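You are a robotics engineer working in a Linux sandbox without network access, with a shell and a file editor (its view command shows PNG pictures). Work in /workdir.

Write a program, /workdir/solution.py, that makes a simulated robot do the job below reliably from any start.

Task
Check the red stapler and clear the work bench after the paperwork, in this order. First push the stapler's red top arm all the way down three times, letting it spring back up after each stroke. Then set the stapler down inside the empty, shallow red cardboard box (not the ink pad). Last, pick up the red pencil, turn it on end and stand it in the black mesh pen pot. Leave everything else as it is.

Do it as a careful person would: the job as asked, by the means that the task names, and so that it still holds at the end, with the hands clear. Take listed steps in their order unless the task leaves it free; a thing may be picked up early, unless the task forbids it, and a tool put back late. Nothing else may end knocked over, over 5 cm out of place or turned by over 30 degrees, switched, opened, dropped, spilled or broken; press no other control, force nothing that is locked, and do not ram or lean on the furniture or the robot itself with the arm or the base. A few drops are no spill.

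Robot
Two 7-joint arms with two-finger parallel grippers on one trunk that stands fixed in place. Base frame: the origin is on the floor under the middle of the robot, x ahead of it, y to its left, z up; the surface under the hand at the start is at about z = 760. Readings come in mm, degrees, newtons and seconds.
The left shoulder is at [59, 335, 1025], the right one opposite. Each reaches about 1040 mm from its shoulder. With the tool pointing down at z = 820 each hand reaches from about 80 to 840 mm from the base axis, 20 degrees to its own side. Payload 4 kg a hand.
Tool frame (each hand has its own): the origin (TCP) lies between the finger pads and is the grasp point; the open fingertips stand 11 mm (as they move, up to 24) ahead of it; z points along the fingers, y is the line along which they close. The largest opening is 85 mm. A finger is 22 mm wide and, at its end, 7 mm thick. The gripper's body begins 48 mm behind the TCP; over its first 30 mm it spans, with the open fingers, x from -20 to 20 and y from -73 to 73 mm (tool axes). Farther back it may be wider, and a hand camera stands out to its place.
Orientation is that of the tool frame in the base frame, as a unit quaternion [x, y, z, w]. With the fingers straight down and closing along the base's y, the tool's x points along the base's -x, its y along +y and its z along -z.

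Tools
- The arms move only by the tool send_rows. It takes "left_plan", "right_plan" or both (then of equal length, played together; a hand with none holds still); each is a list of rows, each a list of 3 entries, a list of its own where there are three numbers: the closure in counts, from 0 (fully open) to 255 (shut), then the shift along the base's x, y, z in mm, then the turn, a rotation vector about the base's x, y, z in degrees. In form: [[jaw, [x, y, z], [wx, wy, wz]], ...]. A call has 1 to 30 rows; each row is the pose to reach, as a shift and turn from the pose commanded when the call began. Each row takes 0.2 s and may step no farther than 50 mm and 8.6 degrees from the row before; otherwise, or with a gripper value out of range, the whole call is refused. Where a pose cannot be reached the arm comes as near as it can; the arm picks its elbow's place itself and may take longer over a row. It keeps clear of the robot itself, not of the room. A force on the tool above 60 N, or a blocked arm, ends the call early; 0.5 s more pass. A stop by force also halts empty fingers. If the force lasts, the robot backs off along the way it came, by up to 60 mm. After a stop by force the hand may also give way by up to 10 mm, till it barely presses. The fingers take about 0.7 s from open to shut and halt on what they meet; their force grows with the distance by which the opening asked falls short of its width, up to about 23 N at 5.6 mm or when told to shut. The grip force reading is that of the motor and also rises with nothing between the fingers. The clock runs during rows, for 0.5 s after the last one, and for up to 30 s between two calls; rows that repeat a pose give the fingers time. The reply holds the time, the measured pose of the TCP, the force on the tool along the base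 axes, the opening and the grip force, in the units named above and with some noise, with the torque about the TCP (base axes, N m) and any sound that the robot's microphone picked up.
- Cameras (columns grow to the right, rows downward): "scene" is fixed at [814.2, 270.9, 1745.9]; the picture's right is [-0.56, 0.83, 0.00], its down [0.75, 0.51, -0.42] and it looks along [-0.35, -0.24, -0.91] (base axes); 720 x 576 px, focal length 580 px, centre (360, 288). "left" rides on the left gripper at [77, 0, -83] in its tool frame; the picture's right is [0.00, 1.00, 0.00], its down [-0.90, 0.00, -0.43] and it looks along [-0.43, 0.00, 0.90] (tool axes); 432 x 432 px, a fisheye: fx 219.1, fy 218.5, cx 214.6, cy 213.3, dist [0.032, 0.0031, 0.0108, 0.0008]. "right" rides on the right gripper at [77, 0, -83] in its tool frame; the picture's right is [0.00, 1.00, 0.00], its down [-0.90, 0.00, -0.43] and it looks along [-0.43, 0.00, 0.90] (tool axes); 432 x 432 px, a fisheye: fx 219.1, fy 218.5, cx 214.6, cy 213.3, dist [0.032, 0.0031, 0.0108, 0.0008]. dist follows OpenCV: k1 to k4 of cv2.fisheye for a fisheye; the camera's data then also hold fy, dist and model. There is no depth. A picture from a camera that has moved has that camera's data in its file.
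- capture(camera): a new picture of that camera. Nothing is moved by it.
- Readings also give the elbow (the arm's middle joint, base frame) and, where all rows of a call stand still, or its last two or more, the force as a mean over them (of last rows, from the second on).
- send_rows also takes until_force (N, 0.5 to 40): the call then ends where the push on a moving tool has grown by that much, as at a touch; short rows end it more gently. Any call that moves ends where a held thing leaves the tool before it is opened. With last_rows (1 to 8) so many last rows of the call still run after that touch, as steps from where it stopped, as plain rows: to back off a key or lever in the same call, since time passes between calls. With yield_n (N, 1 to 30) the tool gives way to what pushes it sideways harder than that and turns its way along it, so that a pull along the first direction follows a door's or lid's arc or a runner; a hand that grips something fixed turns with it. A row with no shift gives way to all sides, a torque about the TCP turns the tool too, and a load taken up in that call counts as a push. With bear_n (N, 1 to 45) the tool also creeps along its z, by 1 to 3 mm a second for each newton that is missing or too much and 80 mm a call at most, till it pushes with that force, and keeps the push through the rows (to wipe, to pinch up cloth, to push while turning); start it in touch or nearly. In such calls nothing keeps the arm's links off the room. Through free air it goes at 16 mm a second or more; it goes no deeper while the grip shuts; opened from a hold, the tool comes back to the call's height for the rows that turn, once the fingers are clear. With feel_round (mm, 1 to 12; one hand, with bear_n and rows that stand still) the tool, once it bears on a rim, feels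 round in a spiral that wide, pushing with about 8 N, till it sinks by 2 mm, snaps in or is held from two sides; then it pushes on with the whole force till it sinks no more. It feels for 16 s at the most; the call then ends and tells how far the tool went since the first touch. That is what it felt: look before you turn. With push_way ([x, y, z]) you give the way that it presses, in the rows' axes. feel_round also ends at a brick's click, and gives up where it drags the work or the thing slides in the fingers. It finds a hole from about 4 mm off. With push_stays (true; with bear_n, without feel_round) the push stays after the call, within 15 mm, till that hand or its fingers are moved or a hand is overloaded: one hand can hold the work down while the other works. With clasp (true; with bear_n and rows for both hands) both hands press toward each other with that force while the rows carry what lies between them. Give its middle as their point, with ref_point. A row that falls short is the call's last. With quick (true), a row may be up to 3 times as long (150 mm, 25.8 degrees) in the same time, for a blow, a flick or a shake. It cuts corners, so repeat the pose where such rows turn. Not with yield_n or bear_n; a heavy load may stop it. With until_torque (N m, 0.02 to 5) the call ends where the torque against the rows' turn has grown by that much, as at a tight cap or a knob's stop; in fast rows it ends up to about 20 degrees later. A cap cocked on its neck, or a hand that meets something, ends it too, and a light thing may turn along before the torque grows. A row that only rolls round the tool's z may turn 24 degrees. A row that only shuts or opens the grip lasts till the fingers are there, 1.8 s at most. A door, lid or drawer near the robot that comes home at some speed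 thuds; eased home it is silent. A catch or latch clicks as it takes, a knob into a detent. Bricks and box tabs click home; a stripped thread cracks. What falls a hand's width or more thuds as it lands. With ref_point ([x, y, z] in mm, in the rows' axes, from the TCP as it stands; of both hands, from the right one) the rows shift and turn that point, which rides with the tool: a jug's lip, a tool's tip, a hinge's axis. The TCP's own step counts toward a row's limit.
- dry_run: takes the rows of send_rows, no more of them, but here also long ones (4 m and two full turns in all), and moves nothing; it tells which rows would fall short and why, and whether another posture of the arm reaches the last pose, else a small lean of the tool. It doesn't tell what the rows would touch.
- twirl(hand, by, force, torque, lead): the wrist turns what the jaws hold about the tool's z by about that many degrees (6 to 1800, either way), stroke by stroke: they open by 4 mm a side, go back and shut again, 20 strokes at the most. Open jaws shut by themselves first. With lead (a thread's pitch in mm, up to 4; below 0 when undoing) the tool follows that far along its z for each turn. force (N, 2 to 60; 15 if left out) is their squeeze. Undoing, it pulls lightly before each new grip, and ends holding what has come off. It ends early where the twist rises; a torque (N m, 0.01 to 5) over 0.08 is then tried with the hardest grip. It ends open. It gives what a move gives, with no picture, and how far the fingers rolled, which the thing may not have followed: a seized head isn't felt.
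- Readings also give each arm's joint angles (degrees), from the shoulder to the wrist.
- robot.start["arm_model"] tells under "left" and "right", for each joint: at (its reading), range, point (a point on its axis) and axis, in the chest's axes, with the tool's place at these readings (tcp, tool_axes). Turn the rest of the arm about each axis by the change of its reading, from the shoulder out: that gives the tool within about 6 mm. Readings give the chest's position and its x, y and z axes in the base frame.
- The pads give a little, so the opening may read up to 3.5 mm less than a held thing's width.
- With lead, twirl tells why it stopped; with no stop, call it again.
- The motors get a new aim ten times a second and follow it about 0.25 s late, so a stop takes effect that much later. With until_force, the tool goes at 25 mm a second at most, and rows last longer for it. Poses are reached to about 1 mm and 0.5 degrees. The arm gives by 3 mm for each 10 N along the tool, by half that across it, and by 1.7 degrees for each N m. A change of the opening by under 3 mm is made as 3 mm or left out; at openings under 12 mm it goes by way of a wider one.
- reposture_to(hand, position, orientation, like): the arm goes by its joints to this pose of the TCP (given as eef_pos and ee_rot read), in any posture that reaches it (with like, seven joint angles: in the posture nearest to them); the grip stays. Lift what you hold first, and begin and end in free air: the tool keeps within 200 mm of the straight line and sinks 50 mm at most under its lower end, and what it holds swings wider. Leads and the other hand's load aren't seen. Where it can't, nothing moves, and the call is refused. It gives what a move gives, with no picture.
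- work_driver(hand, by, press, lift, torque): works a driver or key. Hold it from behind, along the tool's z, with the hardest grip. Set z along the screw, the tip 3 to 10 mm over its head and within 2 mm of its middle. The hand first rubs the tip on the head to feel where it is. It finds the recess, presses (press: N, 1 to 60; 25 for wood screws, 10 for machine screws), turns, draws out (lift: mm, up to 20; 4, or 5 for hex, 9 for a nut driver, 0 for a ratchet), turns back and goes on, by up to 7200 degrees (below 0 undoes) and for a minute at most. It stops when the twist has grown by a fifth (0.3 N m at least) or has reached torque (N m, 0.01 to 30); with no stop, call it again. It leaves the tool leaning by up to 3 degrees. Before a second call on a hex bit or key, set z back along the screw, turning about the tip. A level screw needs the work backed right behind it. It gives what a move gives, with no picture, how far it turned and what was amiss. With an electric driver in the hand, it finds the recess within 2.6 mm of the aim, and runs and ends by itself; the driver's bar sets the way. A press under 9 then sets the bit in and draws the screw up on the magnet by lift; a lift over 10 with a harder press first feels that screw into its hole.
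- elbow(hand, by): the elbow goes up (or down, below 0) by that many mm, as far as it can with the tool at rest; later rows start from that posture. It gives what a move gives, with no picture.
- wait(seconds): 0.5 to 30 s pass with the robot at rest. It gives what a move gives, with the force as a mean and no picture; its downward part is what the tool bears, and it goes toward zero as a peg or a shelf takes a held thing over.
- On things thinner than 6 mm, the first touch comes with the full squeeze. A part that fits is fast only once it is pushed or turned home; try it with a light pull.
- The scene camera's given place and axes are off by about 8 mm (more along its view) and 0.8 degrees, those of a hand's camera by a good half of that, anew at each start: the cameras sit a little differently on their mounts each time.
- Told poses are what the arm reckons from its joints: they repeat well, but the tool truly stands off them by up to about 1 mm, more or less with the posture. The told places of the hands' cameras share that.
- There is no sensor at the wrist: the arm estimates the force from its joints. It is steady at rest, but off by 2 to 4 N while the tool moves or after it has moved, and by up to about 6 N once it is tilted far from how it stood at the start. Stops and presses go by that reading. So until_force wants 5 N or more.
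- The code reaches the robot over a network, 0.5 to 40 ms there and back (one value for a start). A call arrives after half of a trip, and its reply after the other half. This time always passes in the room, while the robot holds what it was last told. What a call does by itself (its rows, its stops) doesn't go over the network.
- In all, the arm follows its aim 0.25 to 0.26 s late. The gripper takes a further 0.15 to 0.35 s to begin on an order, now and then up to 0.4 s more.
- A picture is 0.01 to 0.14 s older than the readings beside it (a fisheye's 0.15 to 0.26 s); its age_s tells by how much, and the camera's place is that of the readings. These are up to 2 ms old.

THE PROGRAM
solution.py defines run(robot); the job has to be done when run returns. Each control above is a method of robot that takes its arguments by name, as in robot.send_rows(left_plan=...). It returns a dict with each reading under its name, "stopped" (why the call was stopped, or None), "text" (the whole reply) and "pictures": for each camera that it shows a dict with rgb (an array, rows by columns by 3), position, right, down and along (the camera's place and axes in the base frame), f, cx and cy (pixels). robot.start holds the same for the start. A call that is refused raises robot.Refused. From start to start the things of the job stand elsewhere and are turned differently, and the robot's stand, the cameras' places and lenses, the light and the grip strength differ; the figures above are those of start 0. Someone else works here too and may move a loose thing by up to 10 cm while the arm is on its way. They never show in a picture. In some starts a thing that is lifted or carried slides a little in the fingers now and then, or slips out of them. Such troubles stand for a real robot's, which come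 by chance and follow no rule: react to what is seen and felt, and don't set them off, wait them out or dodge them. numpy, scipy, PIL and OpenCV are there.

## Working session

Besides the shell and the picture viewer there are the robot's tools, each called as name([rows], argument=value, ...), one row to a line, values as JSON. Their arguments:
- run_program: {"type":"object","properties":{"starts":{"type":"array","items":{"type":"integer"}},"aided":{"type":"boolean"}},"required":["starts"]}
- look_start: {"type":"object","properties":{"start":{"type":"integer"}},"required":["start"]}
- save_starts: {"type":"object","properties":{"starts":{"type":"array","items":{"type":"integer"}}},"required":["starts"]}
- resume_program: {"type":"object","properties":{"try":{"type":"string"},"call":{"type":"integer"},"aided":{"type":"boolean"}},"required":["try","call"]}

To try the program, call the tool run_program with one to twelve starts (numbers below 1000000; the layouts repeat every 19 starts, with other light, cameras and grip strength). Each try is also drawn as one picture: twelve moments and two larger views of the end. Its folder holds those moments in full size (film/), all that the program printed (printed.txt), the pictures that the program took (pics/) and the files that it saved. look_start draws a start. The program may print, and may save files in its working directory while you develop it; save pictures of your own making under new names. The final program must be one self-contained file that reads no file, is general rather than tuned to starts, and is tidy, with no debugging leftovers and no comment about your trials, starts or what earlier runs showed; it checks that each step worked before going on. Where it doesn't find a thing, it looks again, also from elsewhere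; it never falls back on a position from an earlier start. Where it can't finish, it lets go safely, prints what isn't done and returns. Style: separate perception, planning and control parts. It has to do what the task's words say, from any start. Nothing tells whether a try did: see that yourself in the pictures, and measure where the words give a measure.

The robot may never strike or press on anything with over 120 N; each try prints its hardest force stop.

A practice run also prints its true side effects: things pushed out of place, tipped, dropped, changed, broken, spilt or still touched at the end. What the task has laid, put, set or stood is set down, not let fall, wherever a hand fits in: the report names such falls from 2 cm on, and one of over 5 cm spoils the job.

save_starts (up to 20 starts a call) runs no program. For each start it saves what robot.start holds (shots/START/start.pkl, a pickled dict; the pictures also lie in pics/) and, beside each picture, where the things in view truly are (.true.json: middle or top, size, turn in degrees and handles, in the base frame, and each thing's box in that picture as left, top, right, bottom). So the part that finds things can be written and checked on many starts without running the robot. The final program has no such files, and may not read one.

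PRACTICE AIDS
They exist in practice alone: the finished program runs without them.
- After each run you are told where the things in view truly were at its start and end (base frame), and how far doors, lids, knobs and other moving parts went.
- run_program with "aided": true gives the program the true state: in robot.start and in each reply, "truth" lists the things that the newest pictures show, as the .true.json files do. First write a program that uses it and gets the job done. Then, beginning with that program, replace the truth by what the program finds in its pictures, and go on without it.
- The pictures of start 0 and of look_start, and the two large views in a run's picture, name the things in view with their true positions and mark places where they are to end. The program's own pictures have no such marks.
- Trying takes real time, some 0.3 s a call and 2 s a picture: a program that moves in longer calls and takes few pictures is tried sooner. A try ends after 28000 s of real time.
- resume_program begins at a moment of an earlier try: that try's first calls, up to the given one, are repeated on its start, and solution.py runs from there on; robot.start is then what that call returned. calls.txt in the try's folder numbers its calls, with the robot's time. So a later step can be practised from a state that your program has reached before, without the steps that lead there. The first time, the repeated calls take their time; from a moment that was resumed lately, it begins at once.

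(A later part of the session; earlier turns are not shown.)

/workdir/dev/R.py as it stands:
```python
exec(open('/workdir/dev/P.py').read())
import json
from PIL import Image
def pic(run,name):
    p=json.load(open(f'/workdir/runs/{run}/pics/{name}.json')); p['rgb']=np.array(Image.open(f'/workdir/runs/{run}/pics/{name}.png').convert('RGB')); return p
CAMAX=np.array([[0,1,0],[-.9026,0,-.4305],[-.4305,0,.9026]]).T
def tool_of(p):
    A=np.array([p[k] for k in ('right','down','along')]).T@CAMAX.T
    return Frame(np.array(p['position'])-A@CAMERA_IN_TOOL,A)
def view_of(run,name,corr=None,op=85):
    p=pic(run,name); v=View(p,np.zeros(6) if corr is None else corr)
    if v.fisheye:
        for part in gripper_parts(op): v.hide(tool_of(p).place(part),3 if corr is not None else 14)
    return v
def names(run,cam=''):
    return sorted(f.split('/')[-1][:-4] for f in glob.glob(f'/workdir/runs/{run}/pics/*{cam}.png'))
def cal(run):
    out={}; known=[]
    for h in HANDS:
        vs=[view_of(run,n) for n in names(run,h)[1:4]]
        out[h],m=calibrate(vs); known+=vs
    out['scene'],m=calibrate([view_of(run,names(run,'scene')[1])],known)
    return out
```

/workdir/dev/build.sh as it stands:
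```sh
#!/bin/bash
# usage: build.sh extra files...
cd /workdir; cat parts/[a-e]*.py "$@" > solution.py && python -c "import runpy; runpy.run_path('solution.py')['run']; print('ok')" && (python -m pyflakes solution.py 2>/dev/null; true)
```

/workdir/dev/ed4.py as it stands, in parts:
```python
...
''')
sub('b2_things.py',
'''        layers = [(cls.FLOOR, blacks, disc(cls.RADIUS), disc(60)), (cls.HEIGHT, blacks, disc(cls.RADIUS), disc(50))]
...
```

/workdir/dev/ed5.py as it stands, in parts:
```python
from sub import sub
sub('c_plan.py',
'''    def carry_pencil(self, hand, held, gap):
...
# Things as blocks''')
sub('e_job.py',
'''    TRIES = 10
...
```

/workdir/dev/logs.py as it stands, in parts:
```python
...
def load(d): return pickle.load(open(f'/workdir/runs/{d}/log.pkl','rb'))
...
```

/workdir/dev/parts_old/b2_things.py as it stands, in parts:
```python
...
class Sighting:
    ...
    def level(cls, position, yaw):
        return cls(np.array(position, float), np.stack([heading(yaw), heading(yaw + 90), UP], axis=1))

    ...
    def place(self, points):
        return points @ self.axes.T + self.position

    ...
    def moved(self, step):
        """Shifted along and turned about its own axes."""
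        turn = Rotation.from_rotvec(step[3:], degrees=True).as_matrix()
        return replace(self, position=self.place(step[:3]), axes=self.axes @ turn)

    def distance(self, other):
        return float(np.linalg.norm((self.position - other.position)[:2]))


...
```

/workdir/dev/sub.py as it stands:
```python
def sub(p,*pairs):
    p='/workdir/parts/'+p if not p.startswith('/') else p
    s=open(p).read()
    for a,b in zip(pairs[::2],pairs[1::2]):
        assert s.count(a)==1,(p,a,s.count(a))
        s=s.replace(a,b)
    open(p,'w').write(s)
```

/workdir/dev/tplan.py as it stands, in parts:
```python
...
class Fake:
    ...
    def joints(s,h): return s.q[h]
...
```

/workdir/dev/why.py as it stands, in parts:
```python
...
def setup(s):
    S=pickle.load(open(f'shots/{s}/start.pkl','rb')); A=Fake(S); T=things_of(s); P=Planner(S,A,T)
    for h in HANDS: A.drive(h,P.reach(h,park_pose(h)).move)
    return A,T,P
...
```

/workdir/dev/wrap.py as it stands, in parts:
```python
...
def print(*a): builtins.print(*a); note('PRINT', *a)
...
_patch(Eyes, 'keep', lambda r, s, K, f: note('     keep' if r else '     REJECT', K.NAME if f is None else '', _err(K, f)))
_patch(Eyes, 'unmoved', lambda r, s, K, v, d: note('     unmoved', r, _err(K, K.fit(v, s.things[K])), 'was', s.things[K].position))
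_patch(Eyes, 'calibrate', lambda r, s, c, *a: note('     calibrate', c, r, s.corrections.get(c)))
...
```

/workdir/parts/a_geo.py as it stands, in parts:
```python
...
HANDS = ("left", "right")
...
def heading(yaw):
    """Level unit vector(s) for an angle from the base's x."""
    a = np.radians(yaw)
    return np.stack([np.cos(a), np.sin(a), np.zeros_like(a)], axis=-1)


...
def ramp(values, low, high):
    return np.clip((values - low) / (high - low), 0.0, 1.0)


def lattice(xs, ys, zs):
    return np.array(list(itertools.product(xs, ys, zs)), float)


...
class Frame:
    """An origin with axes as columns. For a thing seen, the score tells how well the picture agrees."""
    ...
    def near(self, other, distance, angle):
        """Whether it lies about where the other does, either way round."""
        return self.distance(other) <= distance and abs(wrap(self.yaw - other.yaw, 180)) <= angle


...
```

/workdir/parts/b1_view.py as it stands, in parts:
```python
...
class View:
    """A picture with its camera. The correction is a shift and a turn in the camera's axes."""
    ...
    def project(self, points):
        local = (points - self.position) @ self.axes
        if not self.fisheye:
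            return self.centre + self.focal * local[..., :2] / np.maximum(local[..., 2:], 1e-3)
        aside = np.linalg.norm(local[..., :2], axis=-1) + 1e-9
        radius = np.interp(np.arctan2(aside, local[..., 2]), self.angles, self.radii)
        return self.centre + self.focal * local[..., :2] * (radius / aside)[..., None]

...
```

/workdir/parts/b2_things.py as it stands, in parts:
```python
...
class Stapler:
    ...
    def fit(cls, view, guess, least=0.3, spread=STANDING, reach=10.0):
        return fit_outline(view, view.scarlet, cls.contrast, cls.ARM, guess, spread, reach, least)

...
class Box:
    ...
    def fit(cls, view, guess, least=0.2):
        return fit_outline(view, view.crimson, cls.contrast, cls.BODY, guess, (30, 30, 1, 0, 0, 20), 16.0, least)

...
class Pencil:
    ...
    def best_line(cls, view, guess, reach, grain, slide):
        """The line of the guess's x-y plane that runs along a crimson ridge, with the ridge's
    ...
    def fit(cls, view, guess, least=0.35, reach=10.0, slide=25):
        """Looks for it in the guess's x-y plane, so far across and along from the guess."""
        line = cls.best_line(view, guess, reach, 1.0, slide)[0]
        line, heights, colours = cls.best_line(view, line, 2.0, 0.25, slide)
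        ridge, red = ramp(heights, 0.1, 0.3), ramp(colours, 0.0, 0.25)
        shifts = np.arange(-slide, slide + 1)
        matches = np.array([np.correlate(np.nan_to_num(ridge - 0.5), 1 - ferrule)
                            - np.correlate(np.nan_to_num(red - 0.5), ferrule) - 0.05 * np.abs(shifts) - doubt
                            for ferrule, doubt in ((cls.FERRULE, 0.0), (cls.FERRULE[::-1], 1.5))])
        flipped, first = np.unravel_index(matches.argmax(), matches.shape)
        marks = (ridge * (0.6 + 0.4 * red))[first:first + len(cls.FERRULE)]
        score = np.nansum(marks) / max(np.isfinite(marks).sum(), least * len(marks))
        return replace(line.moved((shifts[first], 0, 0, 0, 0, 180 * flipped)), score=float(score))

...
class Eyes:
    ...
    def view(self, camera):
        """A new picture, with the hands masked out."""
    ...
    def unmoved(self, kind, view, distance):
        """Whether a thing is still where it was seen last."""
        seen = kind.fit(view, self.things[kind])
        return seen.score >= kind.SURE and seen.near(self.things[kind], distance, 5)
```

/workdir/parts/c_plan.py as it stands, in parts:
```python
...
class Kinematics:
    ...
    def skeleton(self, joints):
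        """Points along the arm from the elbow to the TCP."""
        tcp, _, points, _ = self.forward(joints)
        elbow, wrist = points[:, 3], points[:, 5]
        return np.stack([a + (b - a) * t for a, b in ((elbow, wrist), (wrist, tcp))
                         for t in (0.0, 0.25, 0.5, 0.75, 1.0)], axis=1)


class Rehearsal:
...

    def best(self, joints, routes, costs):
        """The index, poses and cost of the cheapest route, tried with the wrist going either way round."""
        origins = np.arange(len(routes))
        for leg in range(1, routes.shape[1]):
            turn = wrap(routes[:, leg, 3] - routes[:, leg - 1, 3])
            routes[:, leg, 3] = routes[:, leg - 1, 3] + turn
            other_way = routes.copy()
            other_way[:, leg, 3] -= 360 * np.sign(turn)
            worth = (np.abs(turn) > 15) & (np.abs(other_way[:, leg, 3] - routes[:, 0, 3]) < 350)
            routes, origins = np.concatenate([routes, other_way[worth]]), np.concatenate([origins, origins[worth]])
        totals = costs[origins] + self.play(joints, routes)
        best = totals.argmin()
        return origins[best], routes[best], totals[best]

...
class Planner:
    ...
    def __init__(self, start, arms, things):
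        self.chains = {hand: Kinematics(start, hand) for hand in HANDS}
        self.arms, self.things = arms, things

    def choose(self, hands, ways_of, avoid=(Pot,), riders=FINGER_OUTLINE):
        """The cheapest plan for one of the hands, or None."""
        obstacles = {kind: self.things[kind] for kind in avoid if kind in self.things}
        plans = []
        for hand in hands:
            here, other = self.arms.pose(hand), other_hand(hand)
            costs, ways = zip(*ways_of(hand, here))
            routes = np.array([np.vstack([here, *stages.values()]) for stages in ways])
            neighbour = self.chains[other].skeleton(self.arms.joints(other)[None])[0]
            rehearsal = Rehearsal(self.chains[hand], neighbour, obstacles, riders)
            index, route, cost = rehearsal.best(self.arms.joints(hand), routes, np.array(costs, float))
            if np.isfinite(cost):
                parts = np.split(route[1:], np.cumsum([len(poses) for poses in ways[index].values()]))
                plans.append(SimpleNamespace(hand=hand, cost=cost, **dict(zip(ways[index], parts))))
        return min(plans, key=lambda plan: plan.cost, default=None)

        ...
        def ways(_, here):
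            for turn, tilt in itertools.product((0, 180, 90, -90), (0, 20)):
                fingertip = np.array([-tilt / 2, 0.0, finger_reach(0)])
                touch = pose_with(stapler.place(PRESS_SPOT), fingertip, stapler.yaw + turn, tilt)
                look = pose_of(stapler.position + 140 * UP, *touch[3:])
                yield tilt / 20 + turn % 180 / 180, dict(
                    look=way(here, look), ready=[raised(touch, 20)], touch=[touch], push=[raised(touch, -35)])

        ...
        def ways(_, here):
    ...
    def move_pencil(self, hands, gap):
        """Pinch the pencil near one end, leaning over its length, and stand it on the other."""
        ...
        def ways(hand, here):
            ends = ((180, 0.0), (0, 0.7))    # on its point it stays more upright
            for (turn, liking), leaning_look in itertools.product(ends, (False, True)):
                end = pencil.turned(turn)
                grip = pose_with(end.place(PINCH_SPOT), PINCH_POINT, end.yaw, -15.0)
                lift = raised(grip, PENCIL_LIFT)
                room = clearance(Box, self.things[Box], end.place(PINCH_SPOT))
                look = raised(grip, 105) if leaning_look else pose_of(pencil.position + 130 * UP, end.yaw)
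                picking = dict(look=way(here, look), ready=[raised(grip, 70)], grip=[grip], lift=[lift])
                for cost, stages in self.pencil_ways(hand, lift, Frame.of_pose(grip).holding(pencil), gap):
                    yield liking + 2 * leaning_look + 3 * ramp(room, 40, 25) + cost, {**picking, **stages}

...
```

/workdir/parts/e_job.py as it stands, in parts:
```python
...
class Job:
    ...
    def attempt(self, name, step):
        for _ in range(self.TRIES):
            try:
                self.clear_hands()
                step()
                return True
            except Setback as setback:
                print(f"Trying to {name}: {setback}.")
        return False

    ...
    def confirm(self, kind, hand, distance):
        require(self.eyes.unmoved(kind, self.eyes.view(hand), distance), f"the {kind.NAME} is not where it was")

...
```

```bash
cd /workdir && cp -r parts dev/parts_012 && cat > dev/u4.py <<'E'
exec(open('/workdir/dev/R.py').read())
cases=pickle.load(open('/workdir/dev/confirm.pkl','rb'))
rng=np.random.default_rng(0)
import collections
res=collections.defaultdict(list)
for r,t,n,p,pos,ax,clear,fp,fa in cases:
    K=Pencil if n=='pencil' else Stapler
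    if len(sys.argv)>1 and sys.argv[1]!=n: continue
    v=View(p); v.position,v.axes,v.clear=pos,ax,clear; f=Frame(fp,fa); d=10 if K is Pencil else 7
    tag='pencil' if K is Pencil else 'press' if 'press' in t else 'pick'
    for least in ((0.35,) if K is Pencil else (0.3,0.15)):
        s=K.fit(v,f,least); res[tag,least,'true'].append((s.score,s.near(f,d,5),s.distance(f),r))
        for i in range(6):
            a=rng.uniform(0,360) if i%2 else rng.choice([0,180])+rng.normal(0,8); m=rng.uniform(14,100)*heading(a); g=f.moved((*m,0,0,rng.normal(0,10)*(i%2)))
            s=K.fit(v,g,least); res[tag,least,'moved'].append((s.score*s.near(g,d,5),tuple(m[:2].round()),r))
for k,x in res.items():
    x=sorted(x,key=lambda a:a[0])
    if k[2]=='true': print(k,len(x),'low',[(round(a[0],2),a[3][2:]) for a in x[:9]],'notnear',[(a[3],round(a[2],1)) for a in x if not a[1]],'maxdist %.1f'%max(a[2] for a in x))
    else: print(k,len(x),'high',[(round(a[0],2),tuple(map(int,a[1]))) for a in x[-10:]])
E
python dev/u4.py; cd dev; python - <<'E'
from sub import sub
sub('b2_things.py','''        """Looks for it in the guess's x-y plane, so far across and along from the guess."""
        line = cls.best_line(view, guess, reach, 1.0, slide)[0]
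        line, heights, colours = cls.best_line(view, line, 2.0, 0.25, slide)
        ridge, red = ramp(heights, 0.1, 0.3), ramp(colours, 0.0, 0.25)
        shifts = np.arange(-slide, slide + 1)
        matches = np.array([np.correlate(np.nan_to_num(ridge - 0.5), 1 - ferrule)
                            - np.correlate(np.nan_to_num(red - 0.5), ferrule) - 0.05 * np.abs(shifts) - doubt
                            for ferrule, doubt in ((cls.FERRULE, 0.0), (cls.FERRULE[::-1], 1.5))])
        flipped, first = np.unravel_index(matches.argmax(), matches.shape)
        marks = (ridge * (0.6 + 0.4 * red))[first:first + len(cls.FERRULE)]
        score = np.nansum(marks) / max(np.isfinite(marks).sum(), least * len(marks))
''','''        """Looks for it in the guess's x-y plane, so far across and along from the guess. Each mm of it
        counts by its length in the picture, since what is seen flatly is apt to gleam."""
        line = cls.best_line(view, guess, reach, 1.0, slide)[0]
        line, heights, colours = cls.best_line(view, line, 2.0, 0.25, slide)
        ridge, red = ramp(heights, 0.1, 0.3), ramp(colours, 0.0, 0.25)
        pixels = view.project(line.place(lattice(np.arange(len(ridge) + 1) - len(ridge) / 2, (0,), (0,))))
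        weights = np.linalg.norm(np.diff(pixels, axis=0), axis=1) + 1e-9
        weights /= weights.mean()
        shifts = np.arange(-slide, slide + 1)
        matches = np.array([np.correlate(weights * np.nan_to_num(ridge - 0.5), 1 - ferrule)
                            - np.correlate(weights * np.nan_to_num(red - 0.5), ferrule) - 0.05 * np.abs(shifts) - doubt
                            for ferrule, doubt in ((cls.FERRULE, 0.0), (cls.FERRULE[::-1], 1.5))])
        flipped, first = np.unravel_index(matches.argmax(), matches.shape)
        marks, weights = (values[first:first + len(cls.FERRULE)] for values in (ridge * (0.6 + 0.4 * red), weights))
        score = np.nansum(weights * marks) / max(weights @ np.isfinite(marks), least * weights.sum())
''')
E
cd ..; python dev/u4.py pencil
```

```text
('press', 0.3, 'true') 63 low [(0.41, '2_start18'), (0.41, '2_start18'), (0.44, '2_start18'), (0.52, '2_start18'), (0.76, '0_start16'), (0.76, '0_start16'), (0.77, '0_start16'), (0.8, '8_start0'), (0.87, '0_start4')] notnear [] maxdist 4.7
('press', 0.3, 'moved') 378 high [(0.01, (-94, -34)), (0.05, (-2, 40)), (0.09, (2, -34)), (0.18, (-33, -86)), (0.19, (73, -2)), (0.42, (21, -2)), (0.45, (18, -1)), (0.49, (17, 2)), (0.52, (21, 3)), (0.55, (18, -1))]
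('press', 0.15, 'true') 63 low [(0.76, '0_start16'), (0.76, '0_start16'), (0.77, '0_start16'), (0.8, '8_start0'), (0.81, '2_start18'), (0.82, '2_start18'), (0.82, '2_start18'), (0.87, '0_start4'), (0.87, '9_start9')] notnear [] maxdist 4.7
('press', 0.15, 'moved') 378 high [(0.0, (54, 34)), (0.0, (14, -36)), (0.01, (-42, -29)), (0.06, (-24, 0)), (0.1, (24, 81)), (0.17, (14, 1)), (0.21, (48, 3)), (0.37, (23, -1)), (0.45, (16, -1)), (0.52, (16, -1))]
('pick', 0.3, 'true') 39 low [(0.73, '0_start4'), (0.79, '0_start16'), (0.86, '0_start7'), (0.86, '0_start15'), (0.87, '0_start6'), (0.9, '8_start0'), (0.9, '9_start3'), (0.91, '0_start14'), (0.91, '8_start1')] notnear [] maxdist 2.4
('pick', 0.3, 'moved') 234 high [(0.01, (-81, -22)), (0.03, (28, -12)), (0.03, (98, 13)), (0.04, (19, 24)), (0.12, (-46, 3)), (0.2, (-43, 7)), (0.22, (34, 1)), (0.26, (75, -4)), (0.27, (45, 3)), (0.27, (44, 7))]
('pick', 0.15, 'true') 39 low [(0.73, '0_start4'), (0.79, '0_start16'), (0.86, '0_start7'), (0.86, '0_start15'), (0.87, '0_start6'), (0.9, '8_start0'), (0.9, '9_start3'), (0.91, '0_start14'), (0.91, '8_start1')] notnear [] maxdist 2.4
('pick', 0.15, 'moved') 234 high [(0.0, (27, 75)), (0.02, (-86, 16)), (0.03, (-68, 3)), (0.03, (62, -11)), (0.06, (-92, 3)), (0.06, (-47, -16)), (0.07, (52, -35)), (0.08, (11, -46)), (0.08, (-84, 31)), (0.3, (40, -2))]
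('pencil', 0.35, 'true') 30 low [(0.54, '2_start21'), (0.55, '2_start21'), (0.56, '2_start21'), (0.7, '0_start6'), (0.71, '9_start2'), (0.75, '9_start2'), (0.77, '0_start15'), (0.88, '0_start14'), (0.89, '0_start14')] notnear [('012_start21', 12.0), ('009_start2', 23.0)] maxdist 23.0
('pencil', 0.35, 'moved') 180 high [(0.12, (-17, -59)), (0.2, (-5, -24)), (0.23, (-37, -24)), (0.25, (24, 16)), (0.28, (34, 8)), (0.55, (74, 4)), (0.67, (-24, -2)), (0.74, (27, -1)), (0.84, (37, 1)), (0.86, (25, -4))]
('pencil', 0.35, 'true') 30 low [(0.65, '9_start2'), (0.67, '9_start2'), (0.68, '8_start1'), (0.69, '0_start6'), (0.7, '0_start16'), (0.7, '0_start9'), (0.71, '0_start14'), (0.71, '8_start5'), (0.72, '9_start1')] notnear [('009_start2', 23.0), ('009_start2', 23.0), ('008_start1', 23.0), ('010_start16', 25.0), ('010_start9', 23.0), ('010_start14', 22.0), ('008_start5', 24.0), ('009_start1', 22.0), ('010_start14', 22.0), ('010_start14', 22.0), ('010_start14', 22.0), ('009_start1', 23.0)] maxdist 25.0
('pencil', 0.35, 'moved') 180 high [(0.28, (4, 20)), (0.49, (-28, 3)), (0.62, (-29, 5)), (0.66, (-35, -2)), (0.66, (-27, 0)), (0.66, (33, -1)), (0.67, (-33, -1)), (0.67, (-20, 3)), (0.67, (-27, -1)), (0.69, (25, 0))]
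```

```bash
cd /workdir/dev; python - <<'E'
from sub import sub
sub('b2_things.py','''                            - np.correlate(weights * np.nan_to_num(red - 0.5), ferrule) - 0.05 * np.abs(shifts) - doubt
''','''                            - np.correlate(weights * np.nan_to_num(red, nan=0.5), ferrule) - 0.05 * abs(shifts) - doubt
''')
E
cd ..; python dev/u4.py pencil; ls dev/t2[0-6].py; head -30 dev/tfind2.py
```

```text
('pencil', 0.35, 'true') 30 low [(0.69, '0_start6'), (0.72, '2_start21'), (0.72, '2_start21'), (0.73, '2_start21'), (0.76, '0_start15'), (0.83, '0_start4'), (0.83, '9_start4'), (0.84, '0_start4'), (0.84, '9_start2')] notnear [] maxdist 4.0
('pencil', 0.35, 'moved') 180 high [(0.0, (32, -9)), (0.0, (45, -22)), (0.0, (71, -2)), (0.0, (-67, -38)), (0.0, (-25, -3)), (0.0, (-42, 84)), (0.28, (4, 20)), (0.66, (-35, -2)), (0.66, (33, -1)), (0.67, (-33, -1))]
dev/t20.py
dev/t21.py
dev/t22.py
dev/t23.py
dev/t24.py
dev/t25.py
dev/t26.py
from P import *
import os,time
C=pickle.load(open('cal7.pkl','rb'))
REG=((400,-560),(1000,560))
for d in ['007_start0','007_start5','007_start8','007_start12']:
    L=load(d); T={}
    for e in L:
        for n in KINDS:
            t=find(e[2]['truth'],n) or find(e[2]['truth'],n,'top')
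            if t: T[n]=t
    for e in L:
        if 'early' in e[0] or 'late' in e[0] or (e[1]!='scene' and (d,e[1]) not in C): continue
        v=mkview(e,C.get((d,e[1]))); out=''
        for n,K in KINDS.items():
            f=K.find(v,REG); t=T[n]; E=None if f is None else err(n,f,t)
            out+=' | '+('-'.ljust(20) if f is None else ('%.2f %4.1f %4.1f %4.1f'%(f.score,*E)).ljust(20) if np.abs(E).max()<15 else ('%.2f WRONG %d'%(f.score,np.abs(E).max())).ljust(20))
        print(d[9:],e[0],e[1][0],out)
```

```bash
cd /workdir/dev; python - <<'E'
from sub import sub
sub('b2_things.py','''        """Whether a thing is still where it was seen last."""
        seen = kind.fit(view, self.things[kind])
        return seen.score >= kind.SURE and seen.near(self.things[kind], distance, 5)
''','''        """Whether a thing is still where it was seen last, though the fingers may hide most of it."""
        seen = kind.fit(view, self.things[kind], least=0.15)
        return seen.score >= 0.55 and seen.near(self.things[kind], distance, 5)
''')
sub('c_plan.py','''        self.arms, self.things = arms, things

    def choose(''','''        self.arms, self.things = arms, things
        self.favour = np.zeros(3)

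    def vary(self, setbacks):
        """After a few setbacks each try favours a new heading of the hand, for another view and another grip."""
        self.favour = 5 * heading(137.5 * setbacks) * (setbacks > 3)

    def choose(''','''            neighbour = self.chains[other].skeleton(self.arms.joints(other)[None])[0]
''','''            headings = heading(routes[:, len(next(iter(ways[0].values()))), 3])
            costs = costs - np.maximum(headings @ self.favour, 0)
            neighbour = self.chains[other].skeleton(self.arms.joints(other)[None])[0]
''','''routes, np.array(costs, float))''','''routes, costs)''')
sub('e_job.py','''        for _ in range(self.TRIES):
            try:
''','''        for setbacks in range(self.TRIES):
            self.planner.vary(setbacks)
            try:
''')
E
cat why.py | head -30; cat > u5.py <<'E'
from why import *
from multiprocessing import Pool
def f(s):
    A,T,P=setup(s)
    T[Stapler]=Frame.level(T[Box].position,T[Box].yaw)
    out=[]
    for k in (1,-1):
        P.favour=-100*k*heading(T[Pencil].yaw)
        pl=P.move_pencil(HANDS,-15)
        c=heading(pl.grip[-1][3])@heading(T[Pencil].yaw)
        out.append('%s %s %.1f look-tilt %d'%('point-down' if c<0 else 'eraser-down',pl.hand[0],pl.cost+100*(c*k<0),pl.look[-1][4]))
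    return s,out
with Pool(6) as p:
    for r in p.map(f,range(19)): print(r)
E
python u5.py
```

```text
from tplan import *
def trace(A,P,h,route,obst=(),riders=FINGER_OUTLINE):
    o=other_hand(h); R=Rehearsal(P.chains[h],P.chains[o].skeleton(A.q[o][None])[0],{k:P.things[k] for k in obst},riders)
    q=A.q[h][None]; here=A.pose(h)
    for g in route:
        g=g.copy(); g[3]=here[3]+wrap(g[3]-here[3])
        mins=np.full(5,1e9); tr=0; er=0
        for p in np.linspace(here,g,1+row_count(g-here,40,8)):
            rot=tool_axes(p[3:4],p[4:5]); q2,e,pts=R.chain.follow(q,p[None,:3],rot); tr=max(tr,np.degrees(np.abs(q2-q)).max()); er=max(er,e[0]); q=q2
            mins=np.minimum(mins,R.distances(q,pts,R.outline@rot.transpose(0,2,1)+p[None,None,:3],R.obstacles)[0])
        here=g; print(g.round(),'min',mins.round(),'tr %.0f er %.0f'%(tr,er),np.degrees(q[0]).round())
def setup(s):
    S=pickle.load(open(f'shots/{s}/start.pkl','rb')); A=Fake(S); T=things_of(s); P=Planner(S,A,T)
    for h in HANDS: A.drive(h,P.reach(h,park_pose(h)).move)
    return A,T,P
if __name__=='__main__':
    A,T,P=setup(0); print(np.degrees(P.chains['left'].limits).T, np.degrees(A.q['left']), np.degrees(A.q['right']))
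    for l in lookouts('left'): trace(A,P,'left',way(A.pose('left'),l)); print()
    for s in (8,11,16):
        A,T,P=setup(s); pen=T[Pencil]; print(s,pen.position,pen.yaw,T[Pot].position)
        for turn in(0,180):
            end=pen.turned(turn); grip=pose_with(end.place(PINCH_SPOT),PINCH_POINT,end.yaw,-15.); lift=raised(grip,45)
            c,st=next(P.pencil_ways('right',lift,Frame.of_pose(grip).holding(pen),-15))
            trace(A,P,'right',[pose_of(pen.position+130*UP,end.yaw),grip,lift]+st['carry']+st['place'],(Pot,)); print()
(0, ['point-down r 3.8 look-tilt 0', 'eraser-down r 3.8 look-tilt 0'])
(1, ['eraser-down l 4.1 look-tilt 0', 'eraser-down l 4.1 look-tilt 0'])
(2, ['point-down r 4.6 look-tilt 0', 'eraser-down r 3.7 look-tilt 0'])
(3, ['point-down r 3.1 look-tilt 0', 'eraser-down r 4.3 look-tilt 0'])
(4, ['point-down l 4.1 look-tilt 0', 'eraser-down r 4.2 look-tilt 0'])
(5, ['point-down r 3.7 look-tilt 0', 'eraser-down r 3.6 look-tilt 0'])
(6, ['point-down r 2.9 look-tilt 0', 'eraser-down r 4.8 look-tilt 0'])
(7, ['point-down r 3.1 look-tilt 0', 'eraser-down r 5.2 look-tilt 0'])
(8, ['point-down r 3.9 look-tilt 0', 'eraser-down r 3.8 look-tilt 0'])
(9, ['eraser-down r 4.1 look-tilt 0', 'eraser-down r 4.1 look-tilt 0'])
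(10, ['point-down r 3.3 look-tilt 0', 'point-down r 3.3 look-tilt 0'])
(11, ['point-down r 5.0 look-tilt 0', 'eraser-down l 6.0 look-tilt -15'])
(12, ['point-down r 3.4 look-tilt 0', 'eraser-down r 4.5 look-tilt 0'])
(13, ['point-down r 3.7 look-tilt 0', 'eraser-down l 3.2 look-tilt 0'])
(14, ['point-down r 5.3 look-tilt 0', 'eraser-down r 4.0 look-tilt 0'])
(15, ['point-down r 3.4 look-tilt 0', 'eraser-down l 4.9 look-tilt 0'])
(16, ['point-down r 3.8 look-tilt 0', 'eraser-down r 3.8 look-tilt 0'])
(17, ['point-down r 3.1 look-tilt 0', 'eraser-down r 4.7 look-tilt 0'])
(18, ['point-down r 5.8 look-tilt 0', 'eraser-down r 3.8 look-tilt 0'])
```

```bash
cd /workdir/dev; python - <<'E'
from sub import sub
sub('c_plan.py','ends = ((180, 0.0), (0, 0.7))','ends = ((180, 0.0), (0, 1.5))')
E
sed -i "s/_err(K, K.fit(v, s.things\[K\])), 'was'/_err(K, K.fit(v, s.things[K], least=0.15)), 'was'/" wrap.py; cd ..; dev/build.sh dev/wrap.py; awk 'length>120{print FILENAME": "FNR}' parts/*.py
```

```text
ok
```

run_program(starts=[21,18,23,25,26,28,29,30,33,34,36,39], aided=true)

```text
start 21: the program ran to its end; ended at 258 s after 151 calls; force stops 0; side effects: none; picture: runs/013_start21/film.png
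truly, at the start (base frame, mm): stapler arm middle [639.0, -136.0, 801.0], turned to -0.0 degrees (shut 0.0, open 9.0); stapler middle [638.0, -137.0, 776.0], turned 65.0 degrees; red box top [555.0, 212.0, 764.0], turned -89.0 degrees; pencil middle [533.0, -184.0, 764.0], turned 63.0 degrees; pen pot top [820.0, 200.0, 764.0], turned -90.0 degrees; red card box middle [555.0, 212.0, 773.0], turned -89.0 degrees
truly, at the end (base frame, mm): stapler arm middle [557.0, 213.0, 805.0], turned to -0.0 degrees (shut 0.0, open 9.0); stapler middle [555.0, 213.0, 780.0], turned 1.0 degrees; pencil middle [851.0, 204.0, 850.0], turned -161.0 degrees; pen pot top [820.0, 200.0, 764.0], turned -90.0 degrees; red card box middle [555.0, 212.0, 773.0], turned -89.0 degrees
truly, parts that move: stapler arm turns from 0 (shut) to 9 (open) degrees: -0 at the start, -0 to 9 on the way, -0 at the end; left bench drawer slides from 0 (shut) to 320 (open) mm: 0 at the start, 0 to 0 on the way, 0 at the end; right bench drawer slides from 0 (shut) to 320 (open) mm: 0 at the start, 0 to 0 on the way, 0 at the end; disc player play key slides from 0 (shut) to 2 (open) mm: -0 at the start, -0 to -0 on the way, -0 at the end; disc player skip key slides from 0 (shut) to 2 (open) mm: -0 at the start, -0 to -0 on the way, -0 at the end; disc player open catch slides from 0 (shut) to 6 (open) mm: -0 at the start, -0 to -0 on the way, -0 at the end
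Trying to press the stapler three times: the stapler's arm is not under the fingers.
Trying to stand the pencil in the pot: the pencil is not seen in the pot.
The job is done.

start 18: the program ran to its end; ended at 261 s after 150 calls; force stops 0; side effects: none; picture: runs/013_start18/film.png
truly, at the start (base frame, mm): stapler arm middle [695.0, -42.0, 801.0], turned to -0.0 degrees (shut 0.0, open 9.0); stapler middle [695.0, -40.0, 776.0], turned -94.0 degrees; red box top [570.0, 154.0, 764.0], turned 57.0 degrees; pencil middle [562.0, -322.0, 764.0], turned 22.0 degrees; pen pot top [820.0, 100.0, 764.0], turned -90.0 degrees; red card box middle [570.0, 154.0, 773.0], turned 57.0 degrees; new paperback middle [808.0, -258.0, 782.0], turned -97.0 degrees; paperback book middle [805.0, -260.0, 768.0], turned -84.0 degrees; recipe card middle [795.0, -90.0, 761.0], turned -86.0 degrees; right bench drawer middle [689.0, -265.0, 645.0], slid to 0.0 (shut 0.0, open 320.0)
truly, at the end (base frame, mm): stapler arm middle [569.0, 155.0, 805.0], turned to -0.0 degrees (shut 0.0, open 9.0); stapler middle [570.0, 155.0, 780.0], turned 147.0 degrees; pencil middle [857.0, 101.0, 849.0], turned -164.0 degrees; pen pot top [825.0, 100.0, 764.0], turned -89.0 degrees; red card box middle [570.0, 154.0, 773.0], turned 57.0 degrees
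truly, parts that move: stapler arm turns from 0 (shut) to 9 (open) degrees: -0 at the start, -0 to 9 on the way, -0 at the end; right bench drawer slides from 0 (shut) to 320 (open) mm: 0 at the start, 0 to 0 on the way, 0 at the end; left bench drawer slides from 0 (shut) to 320 (open) mm: 0 at the start, 0 to 0 on the way, 0 at the end; iron heat dial turns from 0 (shut) to 270 (open) degrees: 0 at the start, 0 to 0 on the way, 0 at the end; disc player play key slides from 0 (shut) to 2 (open) mm: -0 at the start, -0 to -0 on the way, -0 at the end; disc player skip key slides from 0 (shut) to 2 (open) mm: -0 at the start, -0 to -0 on the way, -0 at the end; disc player open catch slides from 0 (shut) to 6 (open) mm: -0 at the start, -0 to -0 on the way, -0 at the end
Trying to stand the pencil in the pot: the pencil is not where it was.
The job is done.

start 23: the program ran to its end; ended at 319 s after 188 calls; force stops 0; side effects: none; picture: runs/013_start23/film.png
truly, at the start (base frame, mm): stapler arm middle [583.0, -159.0, 801.0], turned to -0.0 degrees (shut 0.0, open 9.0); stapler middle [583.0, -158.0, 776.0], turned -73.0 degrees; red box top [511.0, 264.0, 764.0], turned -130.0 degrees; pencil middle [553.0, 27.0, 764.0], turned -161.0 degrees; pen pot top [770.0, 200.0, 764.0], turned -90.0 degrees; red card box middle [511.0, 264.0, 773.0], turned -130.0 degrees; pen middle [758.0, 196.0, 825.0], turned -100.0 degrees; pen middle [775.0, 192.0, 824.0], turned -104.0 degrees; pen pot middle [770.0, 200.0, 809.0], turned -90.0 degrees; new paperback middle [758.0, -158.0, 782.0], turned -97.0 degrees; paperback book middle [755.0, -160.0, 768.0], turned -84.0 degrees; handkerchief middle [835.0, 434.0, 779.0], its own corners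 [[710.0, 559.0, 779.0], [713.0, 310.0, 780.0], [961.0, 315.0, 779.0], [959.0, 557.0, 781.0]], 100% lying open; left bench drawer middle [639.0, 445.0, 645.0], slid to 0.0 (shut 0.0, open 320.0); recipe card middle [745.0, 10.0, 761.0], turned -86.0 degrees
truly, at the end (base frame, mm): stapler arm middle [512.0, 264.0, 805.0], turned to -0.0 degrees (shut 0.0, open 9.0); stapler middle [511.0, 264.0, 780.0], turned -40.0 degrees; pencil middle [781.0, 182.0, 837.0], turned 74.0 degrees; red card box middle [511.0, 264.0, 773.0], turned -130.0 degrees
truly, parts that move: stapler arm turns from 0 (shut) to 9 (open) degrees: -0 at the start, -0 to 9 on the way, -0 at the end; left bench drawer slides from 0 (shut) to 320 (open) mm: 0 at the start, 0 to 0 on the way, 0 at the end; right bench drawer slides from 0 (shut) to 320 (open) mm: 0 at the start, 0 to 0 on the way, 0 at the end; disc player play key slides from 0 (shut) to 2 (open) mm: -0 at the start, -0 to -0 on the way, -0 at the end; disc player skip key slides from 0 (shut) to 2 (open) mm: -0 at the start, -0 to -0 on the way, -0 at the end; disc player open catch slides from 0 (shut) to 6 (open) mm: -0 at the start, -0 to -0 on the way, -0 at the end; disc player lid turns from 0 (shut) to 100 (open) degrees: 0.1 at the start, 0.1 to 0.1 on the way, 0.1 at the end
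Trying to stand the pencil in the pot: stopped in row 3 (left hand): the held thing left the tool; the commanded pose is now the measured one.
The job is done.

start 25: the program ran to its end; ended at 216 s after 130 calls; force stops 0; side effects: none; picture: runs/013_start25/film.png
truly, at the start (base frame, mm): stapler arm middle [578.0, 78.0, 801.0], turned to -0.0 degrees (shut 0.0, open 9.0); stapler middle [579.0, 78.0, 776.0], turned -176.0 degrees; red box top [559.0, 329.0, 764.0], turned -94.0 degrees; pencil middle [600.0, -207.0, 764.0], turned -96.0 degrees; pen pot top [770.0, 200.0, 764.0], turned -90.0 degrees; red card box middle [559.0, 329.0, 773.0], turned -94.0 degrees; new paperback middle [758.0, -158.0, 782.0], turned -97.0 degrees; recipe card middle [745.0, 10.0, 761.0], turned -86.0 degrees; paperback book middle [755.0, -160.0, 768.0], turned -84.0 degrees; pen middle [758.0, 196.0, 825.0], turned -100.0 degrees; pen middle [775.0, 192.0, 824.0], turned -104.0 degrees; pen pot middle [770.0, 200.0, 809.0], turned -90.0 degrees
truly, at the end (base frame, mm): stapler arm middle [561.0, 329.0, 805.0], turned to -0.0 degrees (shut 0.0, open 9.0); stapler middle [559.0, 329.0, 780.0], turned -3.0 degrees; pencil middle [801.0, 205.0, 850.0], turned -156.0 degrees; pen pot top [770.0, 200.0, 764.0], turned -90.0 degrees; red card box middle [559.0, 329.0, 773.0], turned -94.0 degrees
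truly, parts that move: stapler arm turns from 0 (shut) to 9 (open) degrees: -0 at the start, -0 to 9 on the way, -0 at the end; left bench drawer slides from 0 (shut) to 320 (open) mm: 0 at the start, 0 to 0 on the way, 0 at the end; right bench drawer slides from 0 (shut) to 320 (open) mm: 0 at the start, 0 to 0 on the way, 0 at the end; disc player play key slides from 0 (shut) to 2 (open) mm: -0 at the start, -0 to -0 on the way, -0 at the end; disc player skip key slides from 0 (shut) to 2 (open) mm: -0 at the start, -0 to -0 on the way, -0 at the end; disc player open catch slides from 0 (shut) to 6 (open) mm: -0 at the start, -0 to -0 on the way, -0 at the end; disc player lid turns from 0 (shut) to 100 (open) degrees: 0.1 at the start, 0.1 to 0.1 on the way, 0.1 at the end
The job is done.

start 26: the program ran to its end; ended at 219 s after 133 calls; force stops 0; side effects: none; picture: runs/013_start26/film.png
truly, at the start (base frame, mm): stapler arm middle [504.0, 31.0, 801.0], turned to -0.0 degrees (shut 0.0, open 9.0); stapler middle [504.0, 33.0, 776.0], turned -91.0 degrees; red box top [587.0, 380.0, 764.0], turned -48.0 degrees; pencil middle [655.0, -252.0, 764.0], turned -43.0 degrees; pen pot top [820.0, 200.0, 764.0], turned -90.0 degrees; new paperback middle [808.0, -158.0, 782.0], turned -97.0 degrees; paperback book middle [805.0, -160.0, 768.0], turned -84.0 degrees; recipe card middle [795.0, 10.0, 761.0], turned -86.0 degrees; right bench drawer middle [689.0, -165.0, 645.0], slid to 0.0 (shut 0.0, open 320.0); red card box middle [587.0, 380.0, 773.0], turned -48.0 degrees; cassette middle [795.0, -330.0, 764.0], turned -100.0 degrees
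truly, at the end (base frame, mm): stapler arm middle [587.0, 380.0, 805.0], turned to -0.0 degrees (shut 0.0, open 9.0); stapler middle [586.0, 379.0, 780.0], turned 42.0 degrees; red box top [587.0, 380.0, 764.0], turned -48.0 degrees; pencil middle [851.0, 206.0, 849.0], turned -155.0 degrees; pen pot top [821.0, 200.0, 764.0], turned -90.0 degrees; red card box middle [587.0, 380.0, 773.0], turned -48.0 degrees
truly, parts that move: stapler arm turns from 0 (shut) to 9 (open) degrees: -0 at the start, -0 to 9 on the way, -0 at the end; right bench drawer slides from 0 (shut) to 320 (open) mm: 0 at the start, 0 to 0 on the way, 0 at the end; left bench drawer slides from 0 (shut) to 320 (open) mm: 0 at the start, 0 to 0 on the way, 0 at the end; disc player play key slides from 0 (shut) to 2 (open) mm: -0 at the start, -0 to -0 on the way, -0 at the end; disc player skip key slides from 0 (shut) to 2 (open) mm: -0 at the start, -0 to -0 on the way, -0 at the end; disc player open catch slides from 0 (shut) to 6 (open) mm: -0 at the start, -0 to -0 on the way, -0 at the end
The job is done.

start 28: the program ran to its end; ended at 319 s after 196 calls; force stops 0; side effects: none; picture: runs/013_start28/film.png
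truly, at the start (base frame, mm): stapler arm middle [647.0, -245.0, 801.0], turned to -0.0 degrees (shut 0.0, open 9.0); stapler middle [648.0, -244.0, 776.0], turned -148.0 degrees; red box top [570.0, 309.0, 764.0], turned -31.0 degrees; pencil middle [664.0, -57.0, 764.0], turned 164.0 degrees; pen pot top [820.0, 150.0, 764.0], turned -90.0 degrees; red card box middle [570.0, 309.0, 773.0], turned -31.0 degrees; new paperback middle [808.0, -208.0, 782.0], turned -97.0 degrees; paperback book middle [805.0, -210.0, 768.0], turned -84.0 degrees
truly, at the end (base frame, mm): stapler arm middle [571.0, 309.0, 805.0], turned to -0.0 degrees (shut 0.0, open 9.0); stapler middle [572.0, 311.0, 780.0], turned -121.0 degrees; pencil middle [848.0, 133.0, 849.0], turned 130.0 degrees; pen pot top [820.0, 150.0, 764.0], turned -90.0 degrees; red card box middle [570.0, 309.0, 773.0], turned -31.0 degrees
truly, parts that move: stapler arm turns from 0 (shut) to 9 (open) degrees: -0 at the start, -0 to 9 on the way, -0 at the end; left bench drawer slides from 0 (shut) to 320 (open) mm: 0 at the start, 0 to 0 on the way, 0 at the end; right bench drawer slides from 0 (shut) to 320 (open) mm: 0 at the start, 0 to 0 on the way, 0 at the end; disc player play key slides from 0 (shut) to 2 (open) mm: -0 at the start, -0 to -0 on the way, -0 at the end; disc player skip key slides from 0 (shut) to 2 (open) mm: -0 at the start, -0 to -0 on the way, -0 at the end; disc player open catch slides from 0 (shut) to 6 (open) mm: -0 at the start, -0 to -0 on the way, -0 at the end
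Trying to set the stapler in the box: the stapler has slid down in the fingers.
Trying to set the stapler in the box: the stapler has slid down in the fingers.
Trying to stand the pencil in the pot: stopped in row 7 (right hand): the held thing left the tool; the commanded pose is now the measured one.
The job is done.

start 29: the program ran to its end; ended at 214 s after 131 calls; force stops 0; side effects: none; picture: runs/013_start29/film.png
truly, at the start (base frame, mm): stapler arm middle [688.0, -187.0, 801.0], turned to -0.0 degrees (shut 0.0, open 9.0); stapler middle [688.0, -185.0, 776.0], turned -92.0 degrees; red box top [590.0, 0.0, 764.0], turned -177.0 degrees; pencil middle [680.0, -340.0, 764.0], turned -39.0 degrees; pen pot top [870.0, 100.0, 764.0], turned -90.0 degrees; red card box middle [590.0, 0.0, 773.0], turned -177.0 degrees; new paperback middle [858.0, -258.0, 782.0], turned -97.0 degrees
truly, at the end (base frame, mm): stapler arm middle [590.0, -1.0, 805.0], turned to -0.0 degrees (shut 0.0, open 9.0); stapler middle [590.0, 0.0, 780.0], turned -86.0 degrees; pencil middle [902.0, 107.0, 849.0], turned -154.0 degrees; pen pot top [871.0, 100.0, 764.0], turned -90.0 degrees
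truly, parts that move: stapler arm turns from 0 (shut) to 9 (open) degrees: -0 at the start, -0 to 9 on the way, -0 at the end; left bench drawer slides from 0 (shut) to 320 (open) mm: 0 at the start, 0 to 0 on the way, 0 at the end; iron heat dial turns from 0 (shut) to 270 (open) degrees: 0 at the start, 0 to 0 on the way, 0 at the end; right bench drawer slides from 0 (shut) to 320 (open) mm: 0 at the start, 0 to 0 on the way, 0 at the end; disc player play key slides from 0 (shut) to 2 (open) mm: -0 at the start, -0 to -0 on the way, -0 at the end; disc player skip key slides from 0 (shut) to 2 (open) mm: -0 at the start, -0 to -0 on the way, -0 at the end; disc player open catch slides from 0 (shut) to 6 (open) mm: -0 at the start, -0 to -0 on the way, -0 at the end
The job is done.

start 30: the program ran to its end; ended at 283 s after 177 calls; force stops 0; side effects: none; picture: runs/013_start30/film.png
truly, at the start (base frame, mm): stapler arm middle [614.0, -267.0, 801.0], turned to -0.0 degrees (shut 0.0, open 9.0); stapler middle [613.0, -268.0, 776.0], turned 25.0 degrees; red box top [596.0, 359.0, 764.0], turned 180.0 degrees; pencil middle [678.0, -27.0, 764.0], turned 92.0 degrees; pen pot top [870.0, 150.0, 764.0], turned -90.0 degrees; red card box middle [596.0, 359.0, 773.0], turned 180.0 degrees
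truly, at the end (base frame, mm): stapler arm middle [596.0, 362.0, 805.0], turned to -0.0 degrees (shut 0.0, open 9.0); stapler middle [596.0, 360.0, 780.0], turned 90.0 degrees; pencil middle [903.0, 153.0, 849.0], turned -169.0 degrees; pen pot top [872.0, 150.0, 764.0], turned -89.0 degrees; red card box middle [596.0, 359.0, 773.0], turned 180.0 degrees
truly, parts that move: stapler arm turns from 0 (shut) to 9 (open) degrees: -0 at the start, -0 to 9 on the way, -0 at the end; left bench drawer slides from 0 (shut) to 320 (open) mm: 0 at the start, 0 to 0 on the way, 0 at the end; right bench drawer slides from 0 (shut) to 320 (open) mm: 0 at the start, 0 to 0 on the way, 0 at the end; disc player play key slides from 0 (shut) to 2 (open) mm: -0 at the start, -0 to -0 on the way, -0 at the end; disc player skip key slides from 0 (shut) to 2 (open) mm: -0 at the start, -0 to -0 on the way, -0 at the end; disc player open catch slides from 0 (shut) to 6 (open) mm: -0 at the start, -0 to -0 on the way, -0 at the end
Trying to stand the pencil in the pot: stopped in row 10 (right hand): the held thing left the tool; the commanded pose is now the measured one.
The job is done.

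start 33: the program ran to its end; ended at 267 s after 152 calls; force stops 0; side effects: none; picture: runs/013_start33/film.png
truly, at the start (base frame, mm): stapler arm middle [695.0, -188.0, 801.0], turned to -0.0 degrees (shut 0.0, open 9.0); stapler middle [696.0, -188.0, 776.0], turned 165.0 degrees; red box top [636.0, 283.0, 764.0], turned -106.0 degrees; pencil middle [599.0, -333.0, 764.0], turned 25.0 degrees; pen pot top [870.0, 150.0, 764.0], turned -90.0 degrees; red card box middle [636.0, 283.0, 773.0], turned -106.0 degrees
truly, at the end (base frame, mm): stapler arm middle [634.0, 283.0, 805.0], turned to -0.0 degrees (shut 0.0, open 9.0); stapler middle [636.0, 283.0, 780.0], turned 164.0 degrees; pencil middle [901.0, 158.0, 850.0], turned -153.0 degrees; pen pot top [870.0, 150.0, 764.0], turned -90.0 degrees; red card box middle [636.0, 283.0, 773.0], turned -106.0 degrees
truly, parts that move: stapler arm turns from 0 (shut) to 9 (open) degrees: -0 at the start, -0 to 8.5 on the way, -0 at the end; left bench drawer slides from 0 (shut) to 320 (open) mm: 0 at the start, 0 to 0 on the way, 0 at the end; right bench drawer slides from 0 (shut) to 320 (open) mm: 0 at the start, 0 to 0 on the way, 0 at the end; disc player play key slides from 0 (shut) to 2 (open) mm: -0 at the start, -0 to -0 on the way, -0 at the end; disc player skip key slides from 0 (shut) to 2 (open) mm: -0 at the start, -0 to -0 on the way, -0 at the end; disc player open catch slides from 0 (shut) to 6 (open) mm: -0 at the start, -0 to -0 on the way, -0 at the end
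Trying to set the stapler in the box: the stapler is not where it was.
The job is done.

start 34: the program ran to its end; ended at 461 s after 263 calls; force stops 0; side effects: none; picture: runs/013_start34/film.png
truly, at the start (base frame, mm): stapler arm middle [623.0, -219.0, 801.0], turned to -0.0 degrees (shut 0.0, open 9.0); stapler middle [624.0, -218.0, 776.0], turned -119.0 degrees; red box top [555.0, 413.0, 764.0], turned -139.0 degrees; pencil middle [470.0, -81.0, 764.0], turned -114.0 degrees; pen pot top [770.0, 200.0, 764.0], turned -90.0 degrees; new paperback middle [758.0, -158.0, 782.0], turned -97.0 degrees; paperback book middle [755.0, -160.0, 768.0], turned -84.0 degrees; cassette middle [745.0, -330.0, 764.0], turned -100.0 degrees; pen middle [758.0, 196.0, 825.0], turned -100.0 degrees; right bench drawer middle [639.0, -165.0, 645.0], slid to 0.0 (shut 0.0, open 320.0); red card box middle [555.0, 413.0, 773.0], turned -139.0 degrees; recipe card middle [745.0, 10.0, 761.0], turned -86.0 degrees; pen middle [775.0, 192.0, 824.0], turned -104.0 degrees; pen pot middle [770.0, 200.0, 809.0], turned -90.0 degrees; cassette middle [740.0, -460.0, 764.0], turned -82.0 degrees
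truly, at the end (base frame, mm): stapler arm middle [556.0, 413.0, 805.0], turned to -0.0 degrees (shut 0.0, open 9.0); stapler middle [555.0, 414.0, 780.0], turned -49.0 degrees; pencil middle [796.0, 180.0, 849.0], turned -35.0 degrees; pen pot top [772.0, 199.0, 764.0], turned -91.0 degrees; red card box middle [555.0, 413.0, 773.0], turned -139.0 degrees
truly, parts that move: stapler arm turns from 0 (shut) to 9 (open) degrees: -0 at the start, -0 to 9 on the way, -0 at the end; right bench drawer slides from 0 (shut) to 320 (open) mm: 0 at the start, 0 to 0 on the way, 0 at the end; left bench drawer slides from 0 (shut) to 320 (open) mm: 0 at the start, 0 to 0 on the way, 0 at the end; disc player play key slides from 0 (shut) to 2 (open) mm: -0 at the start, -0 to -0 on the way, -0 at the end; disc player skip key slides from 0 (shut) to 2 (open) mm: -0 at the start, -0 to -0 on the way, -0 at the end; disc player open catch slides from 0 (shut) to 6 (open) mm: -0 at the start, -0 to -0 on the way, -0 at the end; disc player lid turns from 0 (shut) to 100 (open) degrees: 0.1 at the start, 0.1 to 0.1 on the way, 0.1 at the end
Trying to calibrate the cameras: the right camera sees too few marks on the bench.
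Trying to stand the pencil in the pot: the pencil does not stay in one place.
Trying to stand the pencil in the pot: the pencil does not stay in one place.
Trying to stand the pencil in the pot: the pencil does not stay in one place.
Trying to stand the pencil in the pot: the pencil does not stay in one place.
The job is done.

start 36: the program ran to its end; ended at 228 s after 138 calls; force stops 0; side effects: none; picture: runs/013_start36/film.png
truly, at the start (base frame, mm): stapler arm middle [682.0, -190.0, 801.0], turned to -0.0 degrees (shut 0.0, open 9.0); stapler middle [682.0, -189.0, 776.0], turned -71.0 degrees; red box top [650.0, 158.0, 764.0], turned -70.0 degrees; pencil middle [584.0, -199.0, 764.0], turned -78.0 degrees; pen pot top [820.0, 200.0, 764.0], turned -90.0 degrees; red card box middle [650.0, 158.0, 773.0], turned -70.0 degrees; new paperback middle [808.0, -158.0, 782.0], turned -97.0 degrees; cassette middle [795.0, -330.0, 764.0], turned -100.0 degrees; paperback book middle [805.0, -160.0, 768.0], turned -84.0 degrees; right bench drawer middle [689.0, -165.0, 645.0], slid to 0.0 (shut 0.0, open 320.0); cassette middle [790.0, -460.0, 764.0], turned -82.0 degrees
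truly, at the end (base frame, mm): stapler arm middle [653.0, 159.0, 805.0], turned to -0.0 degrees (shut 0.0, open 9.0); stapler middle [654.0, 160.0, 780.0], turned -160.0 degrees; pencil middle [851.0, 208.0, 850.0], turned -157.0 degrees; pen pot top [821.0, 200.0, 764.0], turned -90.0 degrees
truly, parts that move: stapler arm turns from 0 (shut) to 9 (open) degrees: -0 at the start, -0 to 9 on the way, -0 at the end; right bench drawer slides from 0 (shut) to 320 (open) mm: 0 at the start, 0 to 0 on the way, 0 at the end; left bench drawer slides from 0 (shut) to 320 (open) mm: 0 at the start, 0 to 0 on the way, 0 at the end; disc player play key slides from 0 (shut) to 2 (open) mm: -0 at the start, -0 to -0 on the way, -0 at the end; disc player skip key slides from 0 (shut) to 2 (open) mm: -0 at the start, -0 to -0 on the way, -0 at the end; disc player open catch slides from 0 (shut) to 6 (open) mm: -0 at the start, -0 to -0 on the way, -0 at the end
The job is done.

start 39: the program ran to its end; ended at 263 s after 163 calls; force stops 0; side effects: none; picture: runs/013_start39/film.png
truly, at the start (base frame, mm): stapler arm middle [698.0, -232.0, 801.0], turned to -0.0 degrees (shut 0.0, open 9.0); stapler middle [698.0, -231.0, 776.0], turned -72.0 degrees; red box top [670.0, 298.0, 764.0], turned 16.0 degrees; pencil middle [613.0, -71.0, 764.0], turned -150.0 degrees; pen pot top [870.0, 150.0, 764.0], turned -90.0 degrees; red card box middle [670.0, 298.0, 773.0], turned 16.0 degrees
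truly, at the end (base frame, mm): stapler arm middle [671.0, 296.0, 805.0], turned to -0.0 degrees (shut 0.0, open 9.0); stapler middle [671.0, 298.0, 780.0], turned -74.0 degrees; pencil middle [903.0, 147.0, 850.0], turned -8.0 degrees; pen pot top [872.0, 150.0, 764.0], turned -91.0 degrees; red card box middle [670.0, 298.0, 773.0], turned 16.0 degrees
truly, parts that move: stapler arm turns from 0 (shut) to 9 (open) degrees: -0 at the start, -0 to 9 on the way, -0 at the end; left bench drawer slides from 0 (shut) to 320 (open) mm: 0 at the start, 0 to 0 on the way, 0 at the end; right bench drawer slides from 0 (shut) to 320 (open) mm: 0 at the start, 0 to 0 on the way, 0 at the end; disc player play key slides from 0 (shut) to 2 (open) mm: -0 at the start, -0 to -0 on the way, -0 at the end; disc player skip key slides from 0 (shut) to 2 (open) mm: -0 at the start, -0 to -0 on the way, -0 at the end; disc player open catch slides from 0 (shut) to 6 (open) mm: -0 at the start, -0 to -0 on the way, -0 at the end; disc player lid turns from 0 (shut) to 100 (open) degrees: 0.1 at the start, 0.1 to 0.1 on the way, 0.1 at the end
The job is done.
```

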